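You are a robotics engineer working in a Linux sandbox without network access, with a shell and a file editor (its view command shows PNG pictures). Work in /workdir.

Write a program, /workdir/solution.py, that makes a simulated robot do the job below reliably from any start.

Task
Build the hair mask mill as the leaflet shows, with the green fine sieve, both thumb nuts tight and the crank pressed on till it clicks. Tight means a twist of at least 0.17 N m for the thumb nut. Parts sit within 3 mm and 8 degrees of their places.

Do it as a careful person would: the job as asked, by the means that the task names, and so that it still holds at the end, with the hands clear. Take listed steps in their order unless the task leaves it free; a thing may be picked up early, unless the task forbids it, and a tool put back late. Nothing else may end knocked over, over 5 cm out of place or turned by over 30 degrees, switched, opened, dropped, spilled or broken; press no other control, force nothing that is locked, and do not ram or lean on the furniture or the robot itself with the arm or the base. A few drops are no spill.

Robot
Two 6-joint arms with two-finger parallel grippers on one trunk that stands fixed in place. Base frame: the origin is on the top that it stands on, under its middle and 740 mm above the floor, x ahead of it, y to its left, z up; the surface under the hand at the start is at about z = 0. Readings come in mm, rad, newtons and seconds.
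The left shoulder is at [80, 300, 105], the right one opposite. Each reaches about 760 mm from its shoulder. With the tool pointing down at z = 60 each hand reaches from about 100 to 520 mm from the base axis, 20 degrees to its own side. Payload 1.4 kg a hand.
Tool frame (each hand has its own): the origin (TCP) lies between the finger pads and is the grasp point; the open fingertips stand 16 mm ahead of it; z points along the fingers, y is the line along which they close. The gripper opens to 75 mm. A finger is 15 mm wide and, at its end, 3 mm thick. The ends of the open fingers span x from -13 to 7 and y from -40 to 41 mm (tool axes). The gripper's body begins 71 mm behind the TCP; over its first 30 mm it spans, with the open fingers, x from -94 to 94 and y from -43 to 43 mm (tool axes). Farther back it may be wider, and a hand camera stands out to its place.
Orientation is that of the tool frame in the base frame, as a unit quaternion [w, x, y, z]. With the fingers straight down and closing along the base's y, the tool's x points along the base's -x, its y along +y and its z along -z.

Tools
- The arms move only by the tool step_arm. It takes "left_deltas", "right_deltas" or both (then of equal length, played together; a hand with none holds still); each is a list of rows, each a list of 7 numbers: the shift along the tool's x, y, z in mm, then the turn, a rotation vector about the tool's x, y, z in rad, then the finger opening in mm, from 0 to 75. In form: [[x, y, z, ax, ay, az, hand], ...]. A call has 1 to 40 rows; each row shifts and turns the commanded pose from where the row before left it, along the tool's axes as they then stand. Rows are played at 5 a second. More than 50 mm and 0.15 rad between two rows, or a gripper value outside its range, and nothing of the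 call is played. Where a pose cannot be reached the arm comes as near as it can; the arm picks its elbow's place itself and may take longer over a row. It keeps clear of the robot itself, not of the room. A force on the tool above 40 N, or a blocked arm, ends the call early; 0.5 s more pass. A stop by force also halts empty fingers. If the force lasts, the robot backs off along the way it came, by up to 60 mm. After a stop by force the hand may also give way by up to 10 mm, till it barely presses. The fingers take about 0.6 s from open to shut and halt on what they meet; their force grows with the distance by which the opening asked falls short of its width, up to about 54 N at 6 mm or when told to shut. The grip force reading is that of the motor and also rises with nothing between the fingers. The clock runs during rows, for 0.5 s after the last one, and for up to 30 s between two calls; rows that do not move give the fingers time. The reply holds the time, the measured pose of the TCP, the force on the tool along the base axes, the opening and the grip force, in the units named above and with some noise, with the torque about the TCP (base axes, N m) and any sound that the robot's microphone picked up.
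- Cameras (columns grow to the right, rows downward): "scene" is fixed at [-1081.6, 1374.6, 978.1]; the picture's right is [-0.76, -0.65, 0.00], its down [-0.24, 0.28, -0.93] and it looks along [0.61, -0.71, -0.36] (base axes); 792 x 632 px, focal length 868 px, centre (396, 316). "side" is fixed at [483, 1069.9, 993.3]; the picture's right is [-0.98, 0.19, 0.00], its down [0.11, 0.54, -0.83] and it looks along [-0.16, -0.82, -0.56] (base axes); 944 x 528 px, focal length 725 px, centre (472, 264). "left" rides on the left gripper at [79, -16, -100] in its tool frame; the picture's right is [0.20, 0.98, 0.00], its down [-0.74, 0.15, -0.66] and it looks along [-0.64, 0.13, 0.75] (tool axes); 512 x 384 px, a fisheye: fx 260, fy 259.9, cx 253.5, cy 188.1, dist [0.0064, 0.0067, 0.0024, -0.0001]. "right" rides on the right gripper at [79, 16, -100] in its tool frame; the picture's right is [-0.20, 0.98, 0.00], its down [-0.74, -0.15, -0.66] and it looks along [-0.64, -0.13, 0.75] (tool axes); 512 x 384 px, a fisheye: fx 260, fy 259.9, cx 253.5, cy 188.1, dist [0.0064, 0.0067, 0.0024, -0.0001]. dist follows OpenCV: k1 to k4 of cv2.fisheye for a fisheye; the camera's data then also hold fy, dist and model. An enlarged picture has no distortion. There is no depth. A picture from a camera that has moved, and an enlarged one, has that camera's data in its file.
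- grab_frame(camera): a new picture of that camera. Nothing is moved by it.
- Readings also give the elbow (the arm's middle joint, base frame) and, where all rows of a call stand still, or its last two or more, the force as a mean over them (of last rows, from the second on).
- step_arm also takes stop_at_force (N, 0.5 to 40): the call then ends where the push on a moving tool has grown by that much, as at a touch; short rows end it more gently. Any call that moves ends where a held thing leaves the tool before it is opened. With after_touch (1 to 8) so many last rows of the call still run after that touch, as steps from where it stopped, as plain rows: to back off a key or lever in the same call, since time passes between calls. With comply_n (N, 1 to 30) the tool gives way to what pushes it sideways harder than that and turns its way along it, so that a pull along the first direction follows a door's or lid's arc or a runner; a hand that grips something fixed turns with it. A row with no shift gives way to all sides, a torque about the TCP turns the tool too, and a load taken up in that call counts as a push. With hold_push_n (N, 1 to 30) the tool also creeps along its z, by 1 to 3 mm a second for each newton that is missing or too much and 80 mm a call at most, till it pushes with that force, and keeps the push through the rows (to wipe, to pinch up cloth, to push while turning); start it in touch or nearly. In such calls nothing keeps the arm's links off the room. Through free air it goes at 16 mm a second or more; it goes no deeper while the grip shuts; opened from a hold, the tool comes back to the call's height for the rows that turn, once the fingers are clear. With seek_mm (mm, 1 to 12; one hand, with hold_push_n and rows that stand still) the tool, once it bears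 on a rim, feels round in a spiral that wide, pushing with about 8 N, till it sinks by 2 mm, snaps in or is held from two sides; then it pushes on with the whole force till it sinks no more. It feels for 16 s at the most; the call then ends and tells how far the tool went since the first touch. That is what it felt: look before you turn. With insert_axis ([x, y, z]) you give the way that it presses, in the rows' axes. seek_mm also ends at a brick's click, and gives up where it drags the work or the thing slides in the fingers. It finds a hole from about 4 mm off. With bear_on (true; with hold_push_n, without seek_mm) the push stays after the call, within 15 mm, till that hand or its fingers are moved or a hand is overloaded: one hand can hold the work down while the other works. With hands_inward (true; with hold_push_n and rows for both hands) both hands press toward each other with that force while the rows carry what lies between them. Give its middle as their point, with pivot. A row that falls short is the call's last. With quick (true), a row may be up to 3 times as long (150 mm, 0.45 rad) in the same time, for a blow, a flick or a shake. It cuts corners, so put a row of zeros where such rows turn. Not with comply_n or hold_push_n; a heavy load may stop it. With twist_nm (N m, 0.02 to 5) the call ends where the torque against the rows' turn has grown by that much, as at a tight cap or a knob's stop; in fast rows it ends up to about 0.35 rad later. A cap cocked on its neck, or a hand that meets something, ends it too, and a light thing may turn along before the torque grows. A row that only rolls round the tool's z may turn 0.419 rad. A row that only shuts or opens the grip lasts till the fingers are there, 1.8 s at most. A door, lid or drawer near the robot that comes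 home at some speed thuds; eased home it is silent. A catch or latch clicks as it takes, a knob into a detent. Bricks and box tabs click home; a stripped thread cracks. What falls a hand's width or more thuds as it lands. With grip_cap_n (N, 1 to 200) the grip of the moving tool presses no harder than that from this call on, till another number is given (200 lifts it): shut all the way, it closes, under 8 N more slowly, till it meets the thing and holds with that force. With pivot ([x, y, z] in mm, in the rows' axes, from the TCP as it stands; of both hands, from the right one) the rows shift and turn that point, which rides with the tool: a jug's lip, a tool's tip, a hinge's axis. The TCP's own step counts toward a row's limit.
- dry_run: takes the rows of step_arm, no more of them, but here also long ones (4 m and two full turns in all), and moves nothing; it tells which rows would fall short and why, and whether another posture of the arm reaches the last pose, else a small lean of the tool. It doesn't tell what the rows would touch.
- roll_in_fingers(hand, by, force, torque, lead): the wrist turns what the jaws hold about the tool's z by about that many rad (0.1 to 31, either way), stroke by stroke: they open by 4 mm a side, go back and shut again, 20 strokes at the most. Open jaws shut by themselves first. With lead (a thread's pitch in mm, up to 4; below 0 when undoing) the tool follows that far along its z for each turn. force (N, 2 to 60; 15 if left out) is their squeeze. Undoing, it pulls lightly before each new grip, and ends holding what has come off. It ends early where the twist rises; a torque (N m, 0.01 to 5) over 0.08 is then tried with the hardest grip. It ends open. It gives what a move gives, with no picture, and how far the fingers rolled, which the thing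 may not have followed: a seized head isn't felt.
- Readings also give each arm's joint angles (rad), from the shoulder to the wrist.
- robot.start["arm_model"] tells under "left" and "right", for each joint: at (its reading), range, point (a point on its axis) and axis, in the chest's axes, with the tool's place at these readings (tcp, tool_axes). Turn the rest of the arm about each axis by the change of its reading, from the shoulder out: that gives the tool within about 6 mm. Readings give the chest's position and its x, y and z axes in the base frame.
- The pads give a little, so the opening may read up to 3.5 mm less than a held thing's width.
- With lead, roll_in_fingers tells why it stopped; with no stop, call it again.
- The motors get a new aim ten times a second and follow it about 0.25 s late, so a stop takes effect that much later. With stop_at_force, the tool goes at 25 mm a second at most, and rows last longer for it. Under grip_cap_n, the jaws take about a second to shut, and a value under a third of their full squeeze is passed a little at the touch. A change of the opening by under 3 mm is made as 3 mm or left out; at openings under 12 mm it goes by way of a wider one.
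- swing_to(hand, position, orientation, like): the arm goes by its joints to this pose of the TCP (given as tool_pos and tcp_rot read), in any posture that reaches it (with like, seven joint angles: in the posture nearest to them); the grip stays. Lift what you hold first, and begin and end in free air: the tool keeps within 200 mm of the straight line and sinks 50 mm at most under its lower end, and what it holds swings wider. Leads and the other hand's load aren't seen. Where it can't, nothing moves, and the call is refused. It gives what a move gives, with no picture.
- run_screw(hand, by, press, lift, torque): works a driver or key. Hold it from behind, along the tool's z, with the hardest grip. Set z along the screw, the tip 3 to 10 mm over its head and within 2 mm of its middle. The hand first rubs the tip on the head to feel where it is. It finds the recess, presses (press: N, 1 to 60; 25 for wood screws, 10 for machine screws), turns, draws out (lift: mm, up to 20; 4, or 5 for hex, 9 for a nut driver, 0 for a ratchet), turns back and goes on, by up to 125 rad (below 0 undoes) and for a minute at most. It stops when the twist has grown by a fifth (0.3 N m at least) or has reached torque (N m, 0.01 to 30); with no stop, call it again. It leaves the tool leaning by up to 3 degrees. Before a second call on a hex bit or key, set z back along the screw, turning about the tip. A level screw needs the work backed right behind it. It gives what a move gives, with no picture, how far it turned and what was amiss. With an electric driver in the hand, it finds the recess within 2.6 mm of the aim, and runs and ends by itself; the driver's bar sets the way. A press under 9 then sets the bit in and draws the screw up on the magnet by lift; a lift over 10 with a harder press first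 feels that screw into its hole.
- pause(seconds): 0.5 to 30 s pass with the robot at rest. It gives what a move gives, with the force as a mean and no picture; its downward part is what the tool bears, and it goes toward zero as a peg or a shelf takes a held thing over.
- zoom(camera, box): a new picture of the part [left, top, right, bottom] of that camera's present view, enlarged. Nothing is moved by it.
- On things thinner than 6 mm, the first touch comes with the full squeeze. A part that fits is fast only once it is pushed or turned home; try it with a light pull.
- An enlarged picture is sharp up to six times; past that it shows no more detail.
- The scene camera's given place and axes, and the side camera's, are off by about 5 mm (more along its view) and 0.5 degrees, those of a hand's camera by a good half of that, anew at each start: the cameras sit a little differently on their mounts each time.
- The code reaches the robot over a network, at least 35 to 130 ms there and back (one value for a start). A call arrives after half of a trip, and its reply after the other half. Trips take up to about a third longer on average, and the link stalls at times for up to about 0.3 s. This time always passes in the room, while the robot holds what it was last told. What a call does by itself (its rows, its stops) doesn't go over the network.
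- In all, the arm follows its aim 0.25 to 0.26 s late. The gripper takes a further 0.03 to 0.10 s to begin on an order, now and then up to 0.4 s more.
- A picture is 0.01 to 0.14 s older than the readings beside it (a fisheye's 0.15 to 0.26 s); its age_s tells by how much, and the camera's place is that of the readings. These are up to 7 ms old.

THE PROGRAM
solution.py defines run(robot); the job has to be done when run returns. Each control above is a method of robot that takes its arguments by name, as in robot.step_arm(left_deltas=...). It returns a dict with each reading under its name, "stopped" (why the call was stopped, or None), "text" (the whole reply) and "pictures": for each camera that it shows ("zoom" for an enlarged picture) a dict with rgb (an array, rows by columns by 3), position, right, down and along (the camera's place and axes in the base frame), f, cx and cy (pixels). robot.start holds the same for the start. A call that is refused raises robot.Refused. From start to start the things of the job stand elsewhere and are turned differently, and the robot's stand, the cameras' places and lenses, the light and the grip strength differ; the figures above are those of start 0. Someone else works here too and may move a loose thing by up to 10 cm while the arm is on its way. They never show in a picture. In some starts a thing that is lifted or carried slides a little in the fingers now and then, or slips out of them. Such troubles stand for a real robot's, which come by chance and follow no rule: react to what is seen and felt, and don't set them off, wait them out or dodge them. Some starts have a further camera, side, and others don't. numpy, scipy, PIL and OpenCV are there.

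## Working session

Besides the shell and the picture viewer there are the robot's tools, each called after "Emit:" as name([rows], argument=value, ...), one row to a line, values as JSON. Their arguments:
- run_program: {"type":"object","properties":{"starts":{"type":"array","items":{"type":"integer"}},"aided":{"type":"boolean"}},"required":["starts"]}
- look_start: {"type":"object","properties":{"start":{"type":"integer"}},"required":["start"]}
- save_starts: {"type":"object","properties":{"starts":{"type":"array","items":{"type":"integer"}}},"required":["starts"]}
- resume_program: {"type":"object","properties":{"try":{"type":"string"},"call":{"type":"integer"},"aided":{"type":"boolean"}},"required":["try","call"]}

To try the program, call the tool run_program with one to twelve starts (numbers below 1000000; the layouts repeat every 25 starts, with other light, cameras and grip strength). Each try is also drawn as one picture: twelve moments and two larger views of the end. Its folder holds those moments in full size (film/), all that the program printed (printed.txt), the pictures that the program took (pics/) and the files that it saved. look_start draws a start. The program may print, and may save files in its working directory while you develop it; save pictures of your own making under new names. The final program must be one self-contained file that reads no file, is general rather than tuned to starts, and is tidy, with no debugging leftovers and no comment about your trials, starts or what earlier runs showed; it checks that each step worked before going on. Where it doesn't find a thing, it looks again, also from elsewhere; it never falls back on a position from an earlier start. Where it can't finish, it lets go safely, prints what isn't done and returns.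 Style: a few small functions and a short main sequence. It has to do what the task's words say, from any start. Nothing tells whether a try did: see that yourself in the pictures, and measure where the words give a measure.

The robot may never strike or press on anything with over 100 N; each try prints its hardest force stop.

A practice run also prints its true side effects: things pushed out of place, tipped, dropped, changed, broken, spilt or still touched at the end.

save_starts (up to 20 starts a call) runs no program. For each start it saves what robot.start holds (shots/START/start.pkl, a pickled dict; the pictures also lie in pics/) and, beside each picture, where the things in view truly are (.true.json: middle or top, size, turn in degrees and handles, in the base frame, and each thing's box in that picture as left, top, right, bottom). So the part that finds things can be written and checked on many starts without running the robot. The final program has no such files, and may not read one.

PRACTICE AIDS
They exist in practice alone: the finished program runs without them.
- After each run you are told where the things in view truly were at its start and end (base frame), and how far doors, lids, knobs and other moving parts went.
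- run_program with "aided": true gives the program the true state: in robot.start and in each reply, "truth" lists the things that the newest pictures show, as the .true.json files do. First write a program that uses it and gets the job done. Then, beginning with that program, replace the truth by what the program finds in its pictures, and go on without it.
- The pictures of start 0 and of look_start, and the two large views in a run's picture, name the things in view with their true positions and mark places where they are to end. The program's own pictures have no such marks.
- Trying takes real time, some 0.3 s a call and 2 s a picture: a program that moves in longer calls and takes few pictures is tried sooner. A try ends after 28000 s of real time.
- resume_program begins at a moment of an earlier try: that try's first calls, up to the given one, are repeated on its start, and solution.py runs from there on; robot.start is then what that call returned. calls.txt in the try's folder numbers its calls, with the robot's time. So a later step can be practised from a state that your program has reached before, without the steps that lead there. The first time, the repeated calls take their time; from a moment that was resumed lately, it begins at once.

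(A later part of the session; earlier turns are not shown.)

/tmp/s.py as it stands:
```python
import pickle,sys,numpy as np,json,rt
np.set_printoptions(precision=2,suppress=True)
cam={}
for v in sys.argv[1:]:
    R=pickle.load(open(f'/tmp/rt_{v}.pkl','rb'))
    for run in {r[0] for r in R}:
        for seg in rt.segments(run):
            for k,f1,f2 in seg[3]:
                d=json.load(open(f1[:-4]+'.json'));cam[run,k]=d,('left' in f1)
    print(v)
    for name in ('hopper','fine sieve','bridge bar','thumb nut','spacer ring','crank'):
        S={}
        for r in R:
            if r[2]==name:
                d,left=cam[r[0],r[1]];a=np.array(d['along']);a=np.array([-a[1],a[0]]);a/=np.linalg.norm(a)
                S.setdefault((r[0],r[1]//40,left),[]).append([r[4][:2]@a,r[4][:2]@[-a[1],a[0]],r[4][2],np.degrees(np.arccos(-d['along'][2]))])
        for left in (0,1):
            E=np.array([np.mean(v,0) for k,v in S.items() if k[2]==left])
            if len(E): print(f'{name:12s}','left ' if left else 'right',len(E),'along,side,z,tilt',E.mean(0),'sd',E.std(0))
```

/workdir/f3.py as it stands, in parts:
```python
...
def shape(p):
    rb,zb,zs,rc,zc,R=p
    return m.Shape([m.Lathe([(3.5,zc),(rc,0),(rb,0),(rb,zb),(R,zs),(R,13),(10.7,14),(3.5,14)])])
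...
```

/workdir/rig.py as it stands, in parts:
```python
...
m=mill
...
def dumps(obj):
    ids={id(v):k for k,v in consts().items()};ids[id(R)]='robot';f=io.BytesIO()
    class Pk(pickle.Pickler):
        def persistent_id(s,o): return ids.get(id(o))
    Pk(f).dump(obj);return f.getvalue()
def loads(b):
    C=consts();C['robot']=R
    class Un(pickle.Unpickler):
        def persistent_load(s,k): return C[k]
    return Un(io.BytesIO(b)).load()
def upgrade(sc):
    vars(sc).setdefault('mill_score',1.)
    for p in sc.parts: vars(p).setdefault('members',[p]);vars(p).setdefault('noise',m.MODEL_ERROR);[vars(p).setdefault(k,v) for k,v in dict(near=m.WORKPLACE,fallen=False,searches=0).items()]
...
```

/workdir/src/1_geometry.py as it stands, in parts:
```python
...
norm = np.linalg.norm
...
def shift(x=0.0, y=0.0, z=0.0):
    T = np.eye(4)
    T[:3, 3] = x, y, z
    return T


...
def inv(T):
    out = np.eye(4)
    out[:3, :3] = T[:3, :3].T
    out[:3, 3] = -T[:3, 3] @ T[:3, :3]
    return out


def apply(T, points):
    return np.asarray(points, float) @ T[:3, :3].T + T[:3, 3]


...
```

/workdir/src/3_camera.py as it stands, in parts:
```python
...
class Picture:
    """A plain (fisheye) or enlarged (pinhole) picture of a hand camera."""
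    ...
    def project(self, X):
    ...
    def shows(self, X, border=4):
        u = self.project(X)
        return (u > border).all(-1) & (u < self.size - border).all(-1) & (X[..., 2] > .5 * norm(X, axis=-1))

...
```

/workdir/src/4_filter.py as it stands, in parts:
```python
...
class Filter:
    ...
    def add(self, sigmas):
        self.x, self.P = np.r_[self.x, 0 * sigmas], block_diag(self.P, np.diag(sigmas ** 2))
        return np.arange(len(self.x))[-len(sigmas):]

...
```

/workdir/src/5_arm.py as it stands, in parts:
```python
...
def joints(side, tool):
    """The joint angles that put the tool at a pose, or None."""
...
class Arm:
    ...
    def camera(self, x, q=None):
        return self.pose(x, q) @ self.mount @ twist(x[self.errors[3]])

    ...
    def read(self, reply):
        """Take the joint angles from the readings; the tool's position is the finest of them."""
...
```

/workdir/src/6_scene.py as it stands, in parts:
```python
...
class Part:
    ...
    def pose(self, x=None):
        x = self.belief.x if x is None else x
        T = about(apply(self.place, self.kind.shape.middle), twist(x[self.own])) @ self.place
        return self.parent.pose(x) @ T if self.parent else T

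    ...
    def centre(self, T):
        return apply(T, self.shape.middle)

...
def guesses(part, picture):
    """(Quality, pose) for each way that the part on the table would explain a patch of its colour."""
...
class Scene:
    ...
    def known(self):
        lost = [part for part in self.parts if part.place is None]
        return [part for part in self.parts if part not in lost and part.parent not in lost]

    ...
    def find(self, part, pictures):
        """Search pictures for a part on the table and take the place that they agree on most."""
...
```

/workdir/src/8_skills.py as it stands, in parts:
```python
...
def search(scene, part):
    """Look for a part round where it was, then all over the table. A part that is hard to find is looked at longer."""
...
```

```bash
cd /workdir && for s in 401 413; do echo == $s; awk '/MOUNT fine sieve/{f=1} f' runs/049_start$s/log.txt | grep -E "DROP|find|plan |>>|SEARCH|END|MOUNT" | cut -c1-200 | head -45; done
```

```text
== 401
 188 MOUNT fine sieve t=333 cpu=64 ([147.0, -426.0, 36.0], 162.0) ([331.0, -2.0, 70.0], -90.0)
 188  plan fine sieve right z[ 0.32  0.13 -0.94] y[-0.37  0.93 -0.  ] at [ 397. -197.    0.] c0.2 -> right z[ 0.24  0.25 -0.94] y[-0.71  0.7   0.  ] at [347.   3.  77.] c0.2 0.7s
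 212       DROP at row 6
 213      TROUBLE in send the right arm was stopped: DROPPED
 213  >> Trying again: the right arm was stopped: DROPPED.
 218  SEARCH fine sieve 
 228   find fine sieve True [426. 480.  20.] true [394.0, -91.0, 13.0] y135.0 t0 2.0s
 228  plan fine sieve left z[ 0.22 -0.32 -0.92] y[-0.16  0.92 -0.35] at [426. 480.  20.] c0.0 -> left z[ 0.38 -0.08 -0.92] y[-0.74  0.57 -0.35] at [345. 137.  20.] c0.2 5.2s
 234   find fine sieve False   0.7s
 234  >> Trying again: the fine sieve is not where it was.
 237  SEARCH fine sieve 
 251   find fine sieve True [442. 179.  20.] true [394.0, -91.0, 13.0] y135.0 t0 1.8s
 251  plan fine sieve left z[-0.04 -0.46 -0.89] y[ 0.71  0.61 -0.35] at [442. 179.  20.] c1.6 -> left z[ 0.17 -0.43 -0.89] y[ 0.35  0.87 -0.35] at [496. 105.  20.] c0.0 4.8s
 258   find fine sieve False   0.6s
 258  >> Trying again: the fine sieve is not where it was.
 261  SEARCH fine sieve 
 294   find fine sieve True [438. 164.  20.] true [394.0, -91.0, 13.0] y135.0 t0 3.2s
 294  plan fine sieve left z[ 0.33  0.32 -0.89] y[0.04 0.93 0.35] at [438. 164.  20.] c0.4 -> left z[ 0.17 -0.43 -0.89] y[ 0.35  0.87 -0.35] at [496. 105.  20.] c0.0 4.4s
 303   find fine sieve True [ 790. -276.   20.] true [394.0, -91.0, 13.0] y135.0 t0 1.7s
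 303  >> Trying again: the fine sieve is not where it was.
 306  plan fine sieve NONE 0.8s
 306  SEARCH fine sieve 
 367   find fine sieve True [439. 176.  20.] true [394.0, -91.0, 13.0] y135.0 t0 7.9s
 367  plan fine sieve NONE 1.1s
 367  SEARCH fine sieve 
 432   find fine sieve True [439. 178.  20.] true [394.0, -91.0, 13.0] y135.0 t0 7.6s
 432  plan fine sieve left z[-0.08 -0.17 -0.98] y[ 0.62  0.76 -0.18] at [439. 178.  20.] c5.0 -> left z[ 0.36  0.04 -0.93] y[0.87 0.35 0.35] at [490.  99.  20.] c0.2 3.0s
 441   find fine sieve False   0.7s
 441  >> Trying again: the fine sieve is not where it was.
 444  SEARCH fine sieve 
 503   find fine sieve True [439. 177.  20.] true [394.0, -91.0, 13.0] y135.0 t0 7.3s
 503  plan fine sieve left z[-0.1  -0.16 -0.98] y[ 0.71  0.68 -0.18] at [439. 177.  20.] c12.1 -> left z[ 0.36  0.04 -0.93] y[0.87 0.35 0.35] at [490.  99.  20.] c0.2 3.1s
 512   find fine sieve False   0.7s
 512  >> Trying again: the fine sieve is not where it was.
 515  SEARCH fine sieve 
 574   find fine sieve True [439. 176.  20.] true [394.0, -91.0, 13.0] y135.0 t0 6.7s
 574  plan fine sieve NONE 1.0s
 574  SEARCH fine sieve 
 639   find fine sieve True [435. 173.  20.] true [394.0, -91.0, 13.0] y135.0 t0 6.9s
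 639  plan fine sieve NONE 1.1s
 639  SEARCH fine sieve 
 704   find fine sieve True [435. 172.  20.] true [394.0, -91.0, 13.0] y135.0 t0 7.4s
 704  plan fine sieve NONE 1.1s
 704  SEARCH fine sieve 
 769   find fine sieve True [436. 173.  20.] true [394.0, -91.0, 13.0] y135.0 t0 7.5s
== 413
 302 MOUNT fine sieve t=513 cpu=90 ([160.0, -258.0, 36.0], -106.0) ([281.0, 48.0, 70.0], -90.0)
 302  plan fine sieve right z[ 0.17 -0.02 -0.98] y[ 0.09  1.   -0.  ] at [317. -78.   0.] c0.1 -> right z[ 0.08  0.15 -0.98] y[-0.87  0.49  0.  ] at [268.  49.  77.] c0.1 1.5s
 309   find fine sieve True [ 329. -105.   -0.] true [339.0, -105.0, 13.0] y-178.0 t0 0.4s
 309  >> Trying again: the fine sieve is not where it was.
 312  plan fine sieve right z[ 0.12  0.12 -0.98] y[-0.71  0.7   0.  ] at [ 329. -105.   -0.] c0.1 -> right z[ 0.08  0.15 -0.98] y[-0.87  0.49  0.  ] at [268.  49.  77.] c0.1 1.1s
 334       DROP at row 11
 335      TROUBLE in send the right arm was stopped: DROPPED
 335  >> Trying again: the right arm was stopped: DROPPED.
 340  SEARCH fine sieve 
 350   find fine sieve True [ 585. -283.   20.] true [-302.0, -396.0, -727.0] y81.0 t0 2.2s
 350  plan fine sieve right z[ 0.53  0.41 -0.74] y[-0.35  0.9   0.25] at [ 585. -283.   20.] c11.5 -> right z[ 0.    0.7  -0.71] y[1. 0. 0.] at [350. -91.  23.] c0.5 1.3s
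 357  >> Trying again: the right arm was stopped: stopped in row 14 (right hand): the force on the tool passed its limit at 40 N (the readings are from after the stop); the commanded pose is now the m
 360  plan fine sieve right z[ 0.59  0.17 -0.79] y[-0.15  0.98  0.1 ] at [ 585. -283.   20.] c17.9 -> right z[ 0.    0.7  -0.71] y[1. 0. 0.] at [350. -91.  23.] c0.5 1.3s
 366   find fine sieve False   0.6s
 366  >> Trying again: the fine sieve is not where it was.
 369  SEARCH fine sieve 
 391   find fine sieve True [182.  30.  21.] true [-302.0, -396.0, -727.0] y81.0 t0 2.2s
 391  plan fine sieve right z[ 0.2   0.38 -0.9 ] y[-0.1  -0.91 -0.4 ] at [182.  30.  21.] c2.7 -> right z[-0.16  0.1  -0.98] y[-0.93  0.32  0.18] at [143. 145.  20.] c0.0 6.0s
 401   find fine sieve False   0.7s
 401  >> Trying again: the fine sieve is not where it was.
 404  SEARCH fine sieve 
 440   find fine sieve True [183.  29.  20.] true [-302.0, -396.0, -727.0] y81.0 t0 4.3s
 440  plan fine sieve left z[ 0.21  0.32 -0.92] y[-0.14 -0.92 -0.35] at [183.  29.  20.] c2.5 -> left z[ 0.14  0.25 -0.96] y[0.97 0.18 0.18] at [140. 134.  20.] c0.0 3.8s
 450   find fine sieve False   0.6s
 450  >> Trying again: the fine sieve is not where it was.
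 453  SEARCH fine sieve 
 514   find fine sieve True [182.  32.  17.] true [-302.0, -396.0, -727.0] y81.0 t0 6.7s
 514  plan fine sieve left z[ 0.19 -0.17 -0.97] y[ 0.43 -0.87  0.23] at [182.  32.  17.] c3.7 -> left z[-0.   -0.03 -1.  ] y[ 1.  0. -0.] at [140. 134.  20.] c0.0 4.2s
 522   find fine sieve False   0.6s
 522  >> Trying again: the fine sieve is not where it was.
 526  SEARCH fine sieve 
 591   find fine sieve True [181.  30.  20.] true [-302.0, -396.0, -727.0] y81.0 t0 6.3s
 591  plan fine sieve left z[ 0.34 -0.18 -0.92] y[ 0.56 -0.75  0.35] at [181.  30.  20.] c7.9 -> left z[ 0.14  0.25 -0.96] y[0.97 0.18 0.18] at [140. 134.  20.] c0.0 3.6s
 599   find fine sieve False   0.5s
 599  >> Trying again: the fine sieve is not where it was.
 603  SEARCH fine sieve 
 664   find fine sieve True [183.  33.  17.] true [-302.0, -396.0, -727.0] y81.0 t0 6.0s
 664  plan fine sieve left z[ 0.18 -0.17 -0.97] y[ 0.43 -0.87  0.23] at [183.  33.  17.] c15.9 -> left z[-0.   -0.03 -1.  ] y[ 1.  0. -0.] at [140. 134.  20.] c0.0 3.9s
 672   find fine sieve False   0.6s
 672  >> Trying again: the fine sieve is not where it was.
 676  SEARCH fine sieve 
 741   find fine sieve True [182.  31.  18.] true [-302.0, -396.0, -727.0] y81.0 t0 6.6s
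 741  plan fine sieve left z[ 0.4  -0.05 -0.91] y[ 0.43 -0.87  0.23] at [182.  31.  18.] c22.1 -> left z[ 0.14  0.25 -0.96] y[0.97 0.18 0.18] at [140. 134.  20.] c0.0 3.6s
 749   find fine sieve False   0.6s
 749  >> Trying again: the fine sieve is not where it was.
```

```bash
cd /workdir && awk '/MOUNT thumb nut/{f=1} f' runs/049_start404/log.txt | grep -E "DROP|find|plan |>>|SEARCH|END|MOUNT|SEATED" | cut -c1-220 | head -50; cat f1.py f2.py
```

```text
 525 MOUNT thumb nut t=785 cpu=149 ([333.0, 1.0, 116.0], 149.0) ([331.0, -2.0, 70.0], -90.0)
 525  plan thumb nut right z[ 0.06  0.16 -0.98] y[-0.93  0.36  0.  ] at [217. 122.  -0.] c0.1 -> right z[ 0.12  0.12 -0.98] y[-0.7   0.71  0.  ] at [323. -66. 130.] c1.2 1.5s
 544       DROP at row 3
 545      TROUBLE in send the right arm was stopped: DROPPED
 545  >> Trying again: the right arm was stopped: DROPPED.
 550  SEARCH thumb nut 
 560   find thumb nut True [250. 180.  -0.] true [257.0, 184.0, 7.0] y-8.0 t180 1.7s
 560  plan thumb nut left z[ 0.15 -0.08 -0.98] y[0.46 0.89 0.  ] at [250. 180.  -0.] c0.1 -> left z[ 0.12 -0.12 -0.99] y[0.71 0.7  0.  ] at [323.  54. 130.] c1.2 1.2s
 566   find thumb nut True [248. 182.  14.] true [257.0, 184.0, 7.0] y-8.0 t180 1.2s
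 566  >> Trying again: the thumb nut is not where it was.
 570  plan thumb nut left z[ 0.41 -0.59 -0.69] y[ 0.83  0.56 -0.  ] at [248. 182.  14.] c0.8 -> left z[-0.6  -0.35 -0.72] y[-0.5   0.87  0.  ] at [251. 178.  11.] c1.4 14.9s
 576   find thumb nut True [248. 183.  14.] true [257.0, 184.0, 7.0] y-8.0 t180 1.4s
 594  plan thumb nut left z[ 0.48  0.28 -0.83] y[ 0.5  -0.87  0.  ] at [251. 177.  11.] c0.2 -> left z[ 0.14 -0.54 -0.83] y[0.97 0.26 0.  ] at [245. 139.   3.] c0.1 1.7s
 602   find thumb nut True [252. 179.  15.] true [254.0, 178.0, 11.0] y120.0 t90 0.8s
 620  plan thumb nut right z[ 0.04  0.17 -0.98] y[-0.97  0.26  0.  ] at [244. 140.   0.] c0.1 -> right z[ 0.12  0.12 -0.98] y[-0.7   0.71  0.  ] at [323. -65. 130.] c1.2 1.6s
 628   find thumb nut True [243. 139.   0.] true [252.0, 141.0, 7.0] y-119.0 t0 1.1s
 657   SEATED True
 657 MOUNT thumb nut t=982 cpu=197 ([333.0, 1.0, 116.0], 149.0) ([331.0, -2.0, 70.0], -90.0)
 657  plan thumb nut left z[ 0.15 -0.09 -0.98] y[ 0.5   0.87 -0.  ] at [346. 155.  -0.] c0.1 -> left z[ 0.12 -0.12 -0.98] y[0.71 0.7  0.  ] at [323.  55. 130.] c1.2 0.8s
 679       DROP at row 14
 680      TROUBLE in send the left arm was stopped: DROPPED
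 680  >> Trying again: the left arm was stopped: DROPPED.
 685  SEARCH thumb nut 
 692   find thumb nut True [473. -47.   0.] true [331.0, -62.0, 143.0] y-149.0 t0 0.7s
 692  plan thumb nut NONE 1.2s
 692  SEARCH thumb nut 
 709   find thumb nut True [478. -55.  11.] true [331.0, -62.0, 143.0] y-149.0 t0 2.5s
 709  plan thumb nut NONE 1.2s
 709  SEARCH thumb nut 
 747   find thumb nut True [389. 295.  11.] true [331.0, 58.0, 143.0] y-115.0 t0 5.4s
 747  plan thumb nut left z[ 0.33  0.58 -0.74] y[-0.87  0.49 -0.  ] at [389. 295.  11.] c0.2 -> left z[-0.31 -0.31 -0.9 ] y[-0.71  0.71  0.  ] at [385. 140.   3.] c0.1 1.1s
 756   find thumb nut True [495. 407.  11.] true [331.0, 58.0, 143.0] y-115.0 t0 1.2s
 756  >> Trying again: the thumb nut is not where it was.
 759  plan thumb nut left z[ 0.48 -0.29 -0.83] y[ 0.53  0.85 -0.  ] at [495. 407.  11.] c8.9 -> left z[-0.   -0.56 -0.83] y[-1.  0.  0.] at [385. 139.   3.] c0.3 1.2s
 766   find thumb nut True [470. -36.  -0.] true [331.0, -62.0, 143.0] y-149.0 t0 1.0s
 766  >> Trying again: the thumb nut is not where it was.
 769  plan thumb nut NONE 1.1s
 769  SEARCH thumb nut 
 826   find thumb nut True [388. 297.  11.] true [331.0, 58.0, 143.0] y-115.0 t0 10.4s
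 826  plan thumb nut left z[ 0.23  0.51 -0.83] y[ 0.91 -0.41  0.  ] at [388. 297.  11.] c0.3 -> left z[ 0.48 -0.28 -0.83] y[0.5  0.87 0.  ] at [385. 140.   3.] c0.0 1.2s
 835   find thumb nut False   0.7s
 835  >> Trying again: the thumb nut is not where it was.
 838  SEARCH thumb nut 
 899   find thumb nut True [470. -46.  11.] true [331.0, -62.0, 143.0] y-149.0 t0 7.9s
 899  plan thumb nut NONE 1.3s
 899  SEARCH thumb nut 
 965   find thumb nut True [431. -36.  11.] true [331.0, -62.0, 143.0] y-149.0 t0 8.5s
 965  plan thumb nut NONE 1.4s
 965  SEARCH thumb nut 
1030   find thumb nut True [440. -52.  -0.] true [331.0, -62.0, 143.0] y-149.0 t0 9.7s
"""find fallen parts offline in the last pictures of the drop runs"""
import rig,glob,sys,time,re,ast,numpy as np,cv2
from rig import m
class Fake: n=0;truth=None
rig.R=Fake()
for d in sorted(glob.glob('runs/041*'))[int(sys.argv[1])::2]:
    scene,pics=rig.loads(open(glob.glob(d+'/ck/*fallen*')[0],'rb').read());rig.upgrade(scene)
    print(d)
    T={}
    for l in open(d+'/log.txt'):
        if ' FELL ' in l: T[l.split('FELL ')[1].split(' [')[0]]=l[l.index('[(['):].strip()
    for p in scene.parts[1:]:
        p.fallen=True;p.place=None;t=time.process_time()
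        ok=scene.find(p,pics)
        if ok:
            P=p.pose();c=m.apply(P,(p.shape.low+p.shape.high)/2)
            print('  ',p.kind.name,c.round(),'tilt %.0f'%np.degrees(np.arccos(P[2,2].clip(-1,1))),'score %.2f'%p.score,T.get(p.kind.name),'%.0fs'%(time.process_time()-t))
        else: print('  ',p.kind.name,'NOT FOUND',T.get(p.kind.name))
    rig.LOG=None
    open('/tmp/fallen_%s.pkl'%d[-3:],'wb').write(rig.dumps((scene,pics)))
import rig,glob,sys,numpy as np,cv2
from rig import m
class Fake: n=0;truth=None
rig.R=Fake()
fit=m.Scene.fit
def f(s,part,pics,*a):
    r=fit(s,part,pics,*a);print('     fit',round(np.degrees(np.arccos(part.pose()[2,2].clip(-1,1)))),'%.2f'%r.score,r.count);return r
m.Scene.fit=f
for f in sorted(glob.glob('runs/043*/ck/*look*')):
    scene,part,pics=rig.loads(open(f,'rb').read())
    if part.parent is not None: continue
    print(f[-14:],part.kind.name)
    if scene.find(part,pics):print('   ',rig.p6(part.pose()),part.score)
```

```bash
cd /workdir && for f in runs/0[2-4]*/log.txt; do grep -n ">>.*\(left the tool\|slipped\)" $f | while IFS=: read n rest; do echo "== $f: $(echo $rest | cut -c1-110)"; head -n $n $f | grep -E "PICK|FIT_ON|THREAD|SET_DOWN|LOWER_HOME|grip 0" | tail -2 | cut -c1-120; tail -n +$n $f | grep -m1 " find " | cut -c1-120; done; done 2>/dev/null | head -70
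```

```text
== runs/027_start100/log.txt: 214 >> Trying again: the right arm was stopped: stopped in row 5 (right hand): the held thing left the tool; t
 202  PICK bridge bar true [432.0, -259.0, 5.0] y-106.0 t0
 212   grip 0 -> 23.5 30.7
 225   find bridge bar True [ 431. -258.   -0.] true [429.0, -259.0, 5.0] y-104.0 t0 0.3s
== runs/032_start201/log.txt: 94 >> Trying again: the right arm was stopped: stopped in row 5 (right hand): the held thing left the tool; th
  88   grip 0 -> 21.6 31.6
  91  FIT_ON hopper true [408.0, -320.0, 36.0] y153.0 t1
 104   find hopper False   0.2s
== runs/032_start201/log.txt: 497 >> Trying again: the left arm was stopped: stopped in row 15 (left hand): the held thing left the tool; th
 483  grip 0 -> 21.3 46.2
 492  grip 0 -> 21.6 44.6
 533   find thumb nut True [426. 161.   0.] true [260.0, 229.0, 7.0] y165.0 t0 0.2s
== runs/034_start202/log.txt: 52 >> Trying again: the right arm was stopped: stopped in row 5 (right hand): the held thing left the tool; th
  40  PICK cup true [449.0, -147.0, 29.0] y-85.0 t0
  50   grip 0 -> 57.2 19.0
  66   find cup True [ 439. -147.   -0.] true [452.0, -152.0, 29.0] y-73.0 t0 0.2s
== runs/034_start202/log.txt: 57 >> Trying again: the cup has slipped out of the fingers.
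  50   grip 0 -> 57.2 19.0
  53   SET_DOWN cup true [452.0, -152.0, 29.0] y-73.0 t0
  66   find cup True [ 439. -147.   -0.] true [452.0, -152.0, 29.0] y-73.0 t0 0.2s
== runs/040_start236/log.txt: 225 >> Trying again: the left arm was stopped: stopped in row 7 (left hand): the held thing left the tool; the
 219   grip 0 -> 23.2 31.4
 222  FIT_ON bridge bar true [433.0, -42.0, 17.0] y98.0 t1
 235   find bridge bar False   0.0s
== runs/048_start305/log.txt: 246 >> Trying again: the right arm was stopped: stopped in row 10 (right hand): the held thing left the tool; 
 240   grip 0 -> 23.2 33.3
 243  FIT_ON bridge bar true [430.0, 10.0, 13.0] y-101.0 t2
 262   find bridge bar True [372.  39.  -3.] true [370.0, 44.0, 5.0] y-109.0 t0 1.0s
== runs/048_start316/log.txt: 289 >> Trying again: the right arm was stopped: stopped in row 5 (right hand): the held thing left the tool; t
 276  PICK thumb nut true [448.0, -33.0, 7.0] y157.0 t0
 287   grip 0 -> 21.7 30.9
 303   find thumb nut True [438. -34.  -0.] true [449.0, -33.0, 7.0] y165.0 t0 1.6s
== runs/048_start316/log.txt: 845 >> Trying again: the left arm was stopped: stopped in row 5 (left hand): the held thing left the tool; the
 839   grip 0 -> 18.7 31.5
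 842  SET_DOWN crank true [206.0, 163.0, 30.0] y-70.0 t90
 859   find crank True [213. 171.  -0.] true [229.0, 154.0, 19.0] y-77.0 t0 1.4s
```

```bash
cd /workdir && cat runs/049_start401/pics/$(ls runs/049_start401/pics | grep _right.json | sed -n 12p); ls runs/049_start401/ck | tr '\n' ' '; cat dev.py; cat ed.py
```

```text
{"position": [290.3, -113.0, 280.0], "right": [-0.8945, 0.4471, -0.0033], "down": [0.2463, 0.4989, 0.8309], "along": [0.3732, 0.7424, -0.5564], "f": 260.0, "cx": 253.5, "cy": 188.1, "fy": 259.9, "dist": [0.0064, 0.0067, 0.0024, -0.0001], "model": "fisheye", "age_s": 0.207}0044_mount1.pkl 0046_pick.pkl 0061_fit_on.pkl 0065_recover.pkl 0070_search.pkl 0081_pick.pkl 0095_fit_on.pkl 0101_thread.pkl 0109_lower_home.pkl 0114_mount2.pkl 0116_pick.pkl 0130_fit_on.pkl 0134_recover.pkl 0139_search.pkl 0153_pick.pkl 0167_fit_on.pkl 0173_thread.pkl 0182_lower_home.pkl 0188_mount3.pkl 0190_pick.pkl 0209_fit_on.pkl 0213_recover.pkl 0218_search.pkl 0230_pick.pkl 0234_recover.pkl 0237_search.pkl 0253_pick.pkl 0258_recover.pkl 0261_search.pkl 0298_pick.pkl 0303_recover.pkl 0306_search.pkl 0367_search.pkl 0436_pick.pkl 0441_recover.pkl 0444_search.pkl 0507_pick.pkl 0512_recover.pkl 0515_search.pkl 0574_search.pkl 0639_search.pkl 0704_search.pkl import glob,os,pickle,sys
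def source(): return '\n\n'.join(open(f).read() for f in sorted(glob.glob('/workdir/src/*.py')))
def load(g):
    for f in sorted(glob.glob('/workdir/src/*.py')): exec(compile(open(f).read(),f,'exec'),g)
def sub(f,a,b):
    s=open(f).read(); assert s.count(a)==1,(f,a,s.count(a)); open(f,'w').write(s.replace(a,b))
def between(f,a,b,new):
    s=open(f).read(); i=s.index(a); j=s.index(b,i) if b else len(s); open(f,'w').write(s[:i]+new+s[j:])
G,S,C,F,A,SC,P,K,M=['src/%s.py'%n for n in ('1_geometry','2_shapes','3_camera','4_filter','5_arm','6_scene','7_planning','8_skills','9_main')]
```

```bash
cd /workdir && cat > ds.py <<'E'
"""recorded searches -> /tmp/ds/*.pkl (scene, part, pictures, truth)"""
import rig,glob,sys,re,json,os,numpy as np,cv2
from rig import m
class Fake: n=0;truth=None
rig.R=Fake();os.makedirs('/tmp/ds',exist_ok=True)
def picfiles(d):
    calls=[int(l.split()[0]) for l in open(d+'/calls.txt') if l.split()[3] in('grab_frame','zoom')]
    fs=sorted((f for f in glob.glob(d+'/pics/*.png') if not os.path.basename(f).startswith('000')),key=lambda f:int(os.path.basename(f).split('_')[0]))
    return dict(zip(calls[-len(fs):],fs))
def load(f,scene):
    j=json.load(open(f[:-4]+'.json'));j['rgb']=cv2.imread(f)[...,::-1].copy()
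    arm=scene.arms['left' in os.path.basename(f)];cam=m.shift(*j['position']);cam[:3,:3]=m.Rotation.from_matrix(np.c_[j['right'],j['down'],j['along']]).as_matrix()
    p=m.Picture(j,arm);p.q=m.joints(arm.side,cam@m.inv(arm.mount));p.width=0;return p
if __name__=='__main__':
  for d in sorted(sum((glob.glob('runs/'+a+'*') for a in sys.argv[1:]),[])):
    L=open(d+'/log.txt').read().split('\n');F=picfiles(d);seen={}
    for i,l in enumerate(L):
        if ' SEARCH ' not in l: continue
        n=int(l.split()[0]);name=l.split('SEARCH ')[1].split(' true')[0].strip()
        j=next((k for k in range(i+1,len(L)) if re.search(r' (SEARCH|plan|END) ',L[k])),len(L)-2)
        e=int(L[j].split()[0]) if L[j].split()[0].isdigit() else n+70
        mount=max(k for k in range(i) if ' MOUNT ' in L[k]);seen[mount]=seen.get(mount,0)+1
        if seen[mount]>4: continue
        t=[re.search(r'true (\[.*?\]) y(\S+) t(\S+)',s) for s in L[i:] if ' find '+name in s];t=[x for x in t if x]
        ck=glob.glob(f'{d}/ck/{n:04d}_search.pkl')
        if not ck: continue
        scene,part=rig.loads(open(ck[0],'rb').read())
        pics=[load(F[c],scene) for c in sorted(F) if n<c<=e and 'zoom' not in F[c]]
        tr=(json.loads(t[0].group(1)),t[0].group(3)) if t else None
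        open(f'/tmp/ds/{d[5:8]}_{d[-3:]}_{n:04d}.pkl','wb').write(rig.dumps((scene,part,pics,tr)))
E
./r ds.py 049 048; ls /tmp/ds | wc -l; du -sh /tmp/ds
cat > fd.py <<'E'
import rig,glob,sys,time,numpy as np
from rig import m
class Fake: n=0;truth=None
rig.R=Fake()
for f in sorted(glob.glob('/tmp/ds/'+sys.argv[1]+'*'))[int(sys.argv[2])::int(sys.argv[3])]:
    scene,part,pics,tr=rig.loads(open(f,'rb').read());rig.upgrade(scene);t=time.process_time()
    ok=scene.find(part,pics);s='none'
    if ok:
        P=part.pose();c=m.apply(P,(part.shape.low+part.shape.high)/2);tilt=np.degrees(np.arccos(P[2,2].clip(-1,1)))
        s=f"{'ok   ' if tr and m.norm((c-tr[0])[:2])<30 else 'FALSE'} {c.round()} t{tilt:.0f} s{part.score:.2f}"
    print(f[8:-4],part.kind.name,len(pics),s,'| true',tr,'near',part.near[:2].round(),f'{time.process_time()-t:.0f}s',flush=True)
E
(./r fd.py 04 0 2 > /tmp/a0.txt & ./r fd.py 04 1 2 > /tmp/a1.txt; wait); sort /tmp/a0.txt /tmp/a1.txt > /tmp/base.txt; grep -c " ok " /tmp/base.txt; grep -v " ok " /tmp/base.txt | cut -c1-150
```

```text
73
846M	/tmp/ds
37
049_401_0218 fine sieve 2 FALSE [436. 477.  11.] t135 s0.45 | true ([394.0, -91.0, 13.0], '0') near [386. -97.] 2s
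049_401_0237 fine sieve 4 FALSE [434. 186.  11.] t135 s0.47 | true ([394.0, -91.0, 13.0], '0') near [426. 480.] 2s
049_401_0261 fine sieve 7 FALSE [436. 183.  11.] t135 s0.46 | true ([394.0, -91.0, 13.0], '0') near [442. 179.] 3s
049_401_0306 fine sieve 14 FALSE [430. 185.  11.] t135 s0.35 | true ([394.0, -91.0, 13.0], '0') near [ 790. -276.] 7s
049_402_0204 hopper 21 FALSE [383. 568.  23.] t0 s0.44 | true ([479.0, -141.0, 23.0], '180') near [ 308. -122.] 4s
049_402_0302 hopper 21 FALSE [384. 568.  23.] t0 s0.41 | true ([479.0, -141.0, 23.0], '180') near [383. 569.] 4s
049_402_0393 hopper 21 FALSE [384. 567.  23.] t0 s0.38 | true ([479.0, -141.0, 23.0], '180') near [384. 569.] 4s
049_402_0483 hopper 21 FALSE [383. 569.  23.] t0 s0.40 | true ([479.0, -141.0, 23.0], '180') near [385. 568.] 4s
049_404_0685 thumb nut 2 FALSE [473. -47.   7.] t0 s0.65 | true ([331.0, -62.0, 143.0], '0') near [320.  55.] 1s
049_404_0692 thumb nut 4 FALSE [474. -49.  11.] t90 s0.72 | true ([331.0, -62.0, 143.0], '0') near [473. -47.] 3s
049_404_0709 thumb nut 7 FALSE [386. 288.  11.] t90 s0.50 | true ([331.0, 58.0, 143.0], '0') near [478. -55.] 5s
049_404_0769 thumb nut 14 FALSE [475. -53.   7.] t0 s0.55 | true ([331.0, 58.0, 143.0], '0') near [470. -36.] 9s
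049_406_0285 fine sieve 2 FALSE [159.  52.  11.] t135 s0.46 | true ([331.0, -1.0, 67.0], '180') near [300. -38.] 2s
049_406_0302 fine sieve 4 FALSE [ 631. -237.   11.] t135 s0.48 | true ([331.0, -1.0, 67.0], '180') near [ 576. -271.] 3s
049_406_0322 fine sieve 7 FALSE [163.  61.  11.] t135 s0.51 | true ([331.0, -1.0, 67.0], '180') near [ 618. -237.] 4s
049_406_0366 fine sieve 14 FALSE [468.  51.   8.] t135 s0.56 | true ([331.0, -1.0, 67.0], '180') near [153.  65.] 8s
049_410_0142 hopper 21 none | true None near [ 288. -215.] 5s
049_410_0236 hopper 21 none | true None near [ 288. -215.] 4s
049_410_0329 hopper 21 none | true None near [ 288. -215.] 4s
049_413_0340 fine sieve 2 FALSE [191.  42.  11.] t135 s0.44 | true ([-302.0, -396.0, -727.0], '0') near [233.  -8.] 2s
049_413_0369 fine sieve 4 FALSE [193.  33.  15.] t121 s0.35 | true ([-302.0, -396.0, -727.0], '0') near [ 585. -283.] 2s
049_413_0404 fine sieve 7 FALSE [192.  31.  11.] t135 s0.35 | true ([-302.0, -396.0, -727.0], '0') near [182.  30.] 4s
049_413_0453 fine sieve 14 FALSE [192.  35.  10.] t127 s0.34 | true ([-302.0, -396.0, -727.0], '0') near [183.  29.] 7s
049_414_0155 hopper 21 none | true None near [ 325. -370.] 3s
049_414_0248 hopper 21 none | true None near [ 325. -370.] 3s
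049_414_0340 hopper 21 none | true None near [ 325. -370.] 2s
049_417_0187 hopper 21 none | true None near [ 340. -325.] 2s
049_417_0270 hopper 21 none | true None near [ 340. -325.] 3s
049_417_0361 hopper 21 none | true None near [ 340. -325.] 3s
049_420_0193 hopper 21 FALSE [407. 475.  23.] t0 s0.53 | true ([424.0, -474.0, 23.0], '0') near [ 350. -402.] 5s
049_420_0295 hopper 21 FALSE [407. 475.  23.] t0 s0.44 | true ([424.0, -474.0, 23.0], '0') near [406. 474.] 4s
049_420_0379 hopper 21 FALSE [407. 474.  23.] t0 s0.53 | true ([424.0, -474.0, 23.0], '0') near [406. 474.] 4s
049_420_0462 hopper 21 FALSE [407. 474.  23.] t0 s0.54 | true ([424.0, -474.0, 23.0], '0') near [406. 474.] 5s
049_423_0197 hopper 21 none | true None near [337. -60.] 2s
049_423_0289 hopper 21 none | true None near [337. -60.] 2s
049_423_0373 hopper 21 none | true None near [337. -60.] 2s
```

```bash
cd /workdir && cat > fv.py <<'E'
"""crops round the true place with the tint"""
import rig,glob,sys,numpy as np,cv2
from rig import m
class Fake: n=0;truth=None
rig.R=Fake()
scene,part,pics,tr=rig.loads(open(glob.glob('/tmp/ds/'+sys.argv[1]+'*')[0],'rb').read());c=np.array(tr[0] if len(sys.argv)<3 else eval(sys.argv[2]),float);ims=[]
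for p in pics:
    X=m.apply(m.inv(p.arm.camera(scene.belief.x,p.q)),[c])
    if not p.shows(X)[0]: continue
    u=p.project(X)[0];h=int(1.6*part.shape.radius*260/m.norm(X))+8;t=part.kind.tint(*p.colours)
    a,b=(cv2.resize(cv2.getRectSubPix(i,(2*h,2*h),tuple(u)),(220,220),interpolation=cv2.INTER_CUBIC) for i in(p.rgb[...,::-1].copy(),cv2.applyColorMap((t.clip(0,1.5)*170).astype(np.uint8),cv2.COLORMAP_JET)))
    g=[(round(q,2),round(np.degrees(np.arccos(T[2,2].clip(-1,1))))) for q,T in m.guesses(part,p) if m.norm((part.centre(T)-c)[:2])<35];print(len(ims),sorted(g)[::-1][:4])
    ims.append(np.vstack([a,b]))
ims=ims[:16];ims+=[0*ims[0]]*(-len(ims)%8)
cv2.imwrite('pics/a.png',np.vstack([np.hstack(ims[i:i+8]) for i in range(0,len(ims),8)]))
E
./r fv.py 049_401_0306
```

```text
0 []
1 [(np.float64(0.52), 135), (np.float64(0.5), 135)]
2 []
3 []
4 [(np.float64(0.38), 135), (np.float64(0.38), 135), (np.float64(0.31), 0), (np.float64(0.3), 0)]
5 []
6 []
7 [(np.float64(0.26), 135), (np.float64(0.26), 135), (np.float64(0.24), 135), (np.float64(0.23), 135)]
8 []
9 []
10 []
11 []
```

View /workdir/pics/a.png

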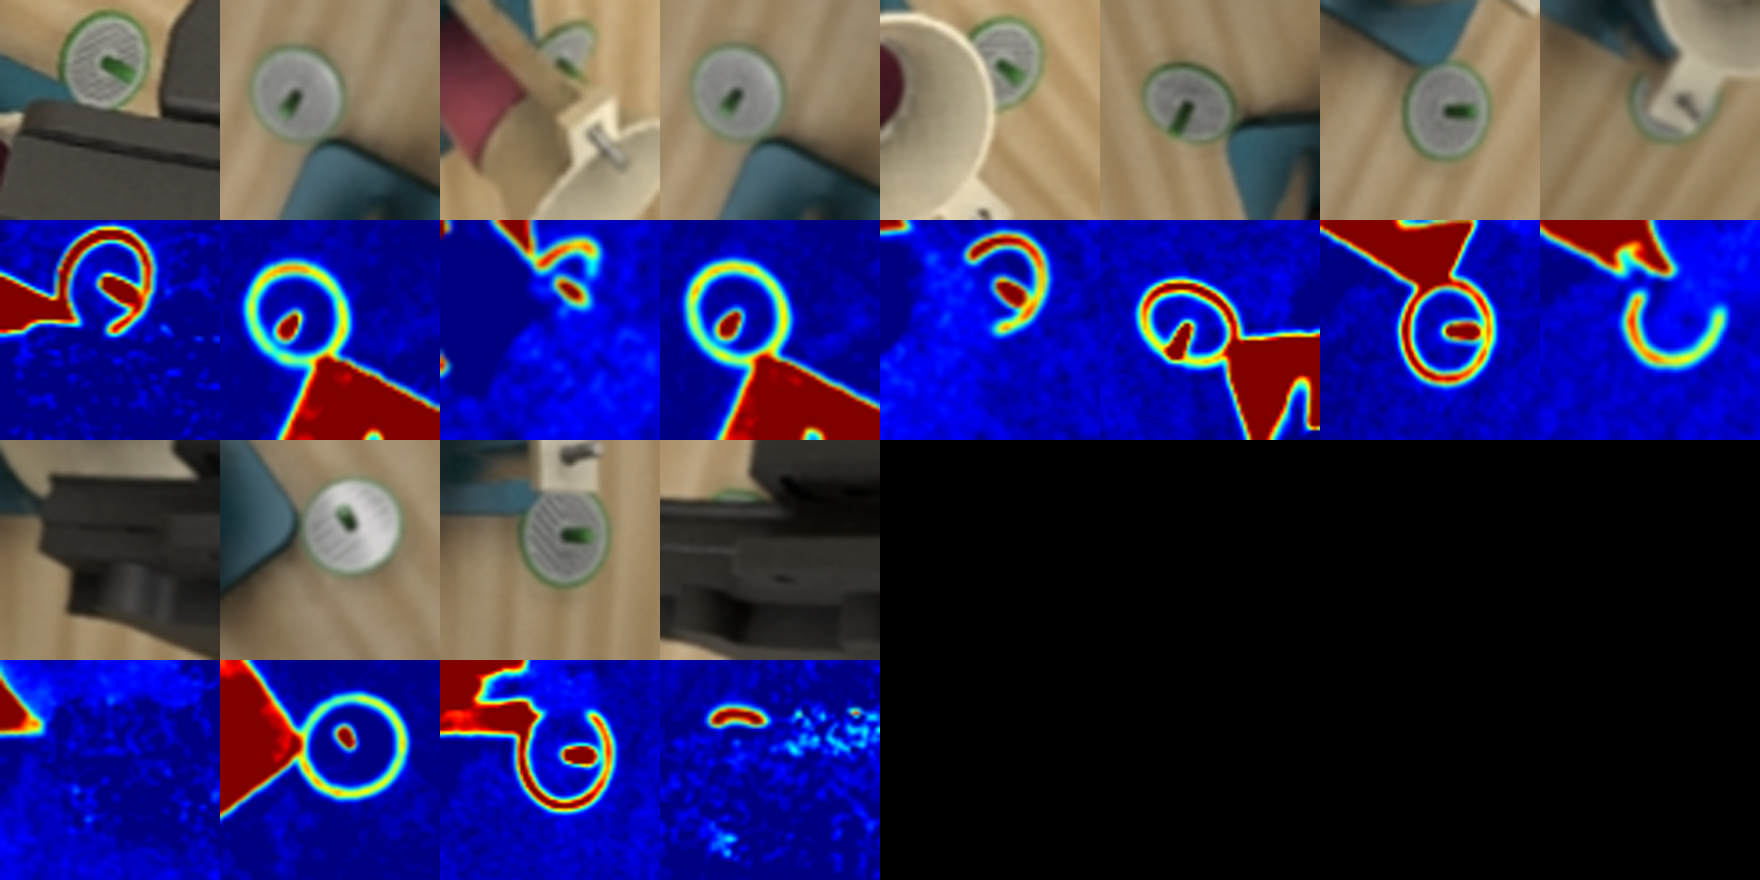

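```bash
cd /workdir && cat > col.py <<'E'
import rig,glob,sys,numpy as np,cv2,collections
from rig import m
class Fake: n=0;truth=None
rig.R=Fake()
V=collections.defaultdict(list);seen=set()
for f in sorted(glob.glob('/tmp/ds/*')):
    scene,part,pics,tr=rig.loads(open(f,'rb').read())
    if f[8:15] in seen and len(pics)<14: continue
    seen.add(f[8:15])
    for p in pics[:10]:
        for q in scene.known():
            if q.parent or q.kind.name not in('stand','fine sieve','spacer ring','crank'): continue
            X=m.apply(m.inv(p.arm.camera(scene.belief.x,p.q))@q.pose(),q.shape.patch)
            if not p.shows(X).all() or m.norm(X[0])>450: continue
            mask=cv2.fillConvexPoly(np.zeros(p.rgb.shape[:2],np.uint8),cv2.convexHull(p.project(X).astype(np.int32)),1)>0
            t=q.kind.tint(*p.colours);mask&=t>.6
            if mask.sum()>15: V[q.kind.name].append(np.array([c[mask] for c in p.colours]).T[::max(1,mask.sum()//100)])
im=np.full((700,700,3),255,np.uint8)
for (k,v),c in zip(sorted(V.items()),[(0,160,0),(0,200,255),(255,0,0),(128,128,0)]):
    v=np.concatenate(v);print(k,c,len(v),np.percentile(v,[2,10,50,90,98],axis=0).T.round(2).tolist())
    for w,r,l in v[np.random.permutation(len(v))[:4000]]: cv2.circle(im,(int(500+w*120),int(250-r*120)),1,c,-1)
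for k in range(-4,2): cv2.line(im,(500+k*120,0),(500+k*120,700),(180,)*3);cv2.line(im,(0,250-k*120),(700,250-k*120),(180,)*3)
cv2.imwrite('pics/a.png',im)
E
./r col.py
```

```text
crank (0, 160, 0) 10920 [[-0.2, 0.0, 0.21, 0.63, 0.87], [-2.38, -2.25, -1.83, -0.89, -0.6], [-1.17, -0.94, -0.41, -0.21, -0.06]]
fine sieve (0, 200, 255) 11395 [[-0.64, -0.58, -0.26, 0.12, 0.3], [-1.84, -1.01, -0.53, -0.29, -0.25], [-0.93, -0.56, -0.13, 0.08, 0.2]]
spacer ring (255, 0, 0) 15138 [[-2.37, -2.16, -1.74, -0.9, -0.71], [-0.42, -0.31, -0.08, 0.09, 0.16], [-1.29, -0.96, -0.54, -0.24, -0.1]]
stand (128, 128, 0) 13524 [[-1.84, -1.68, -1.38, -0.97, -0.79], [-1.2, -0.97, -0.63, -0.24, 0.29], [-1.29, -0.92, -0.43, -0.1, 0.08]]
```

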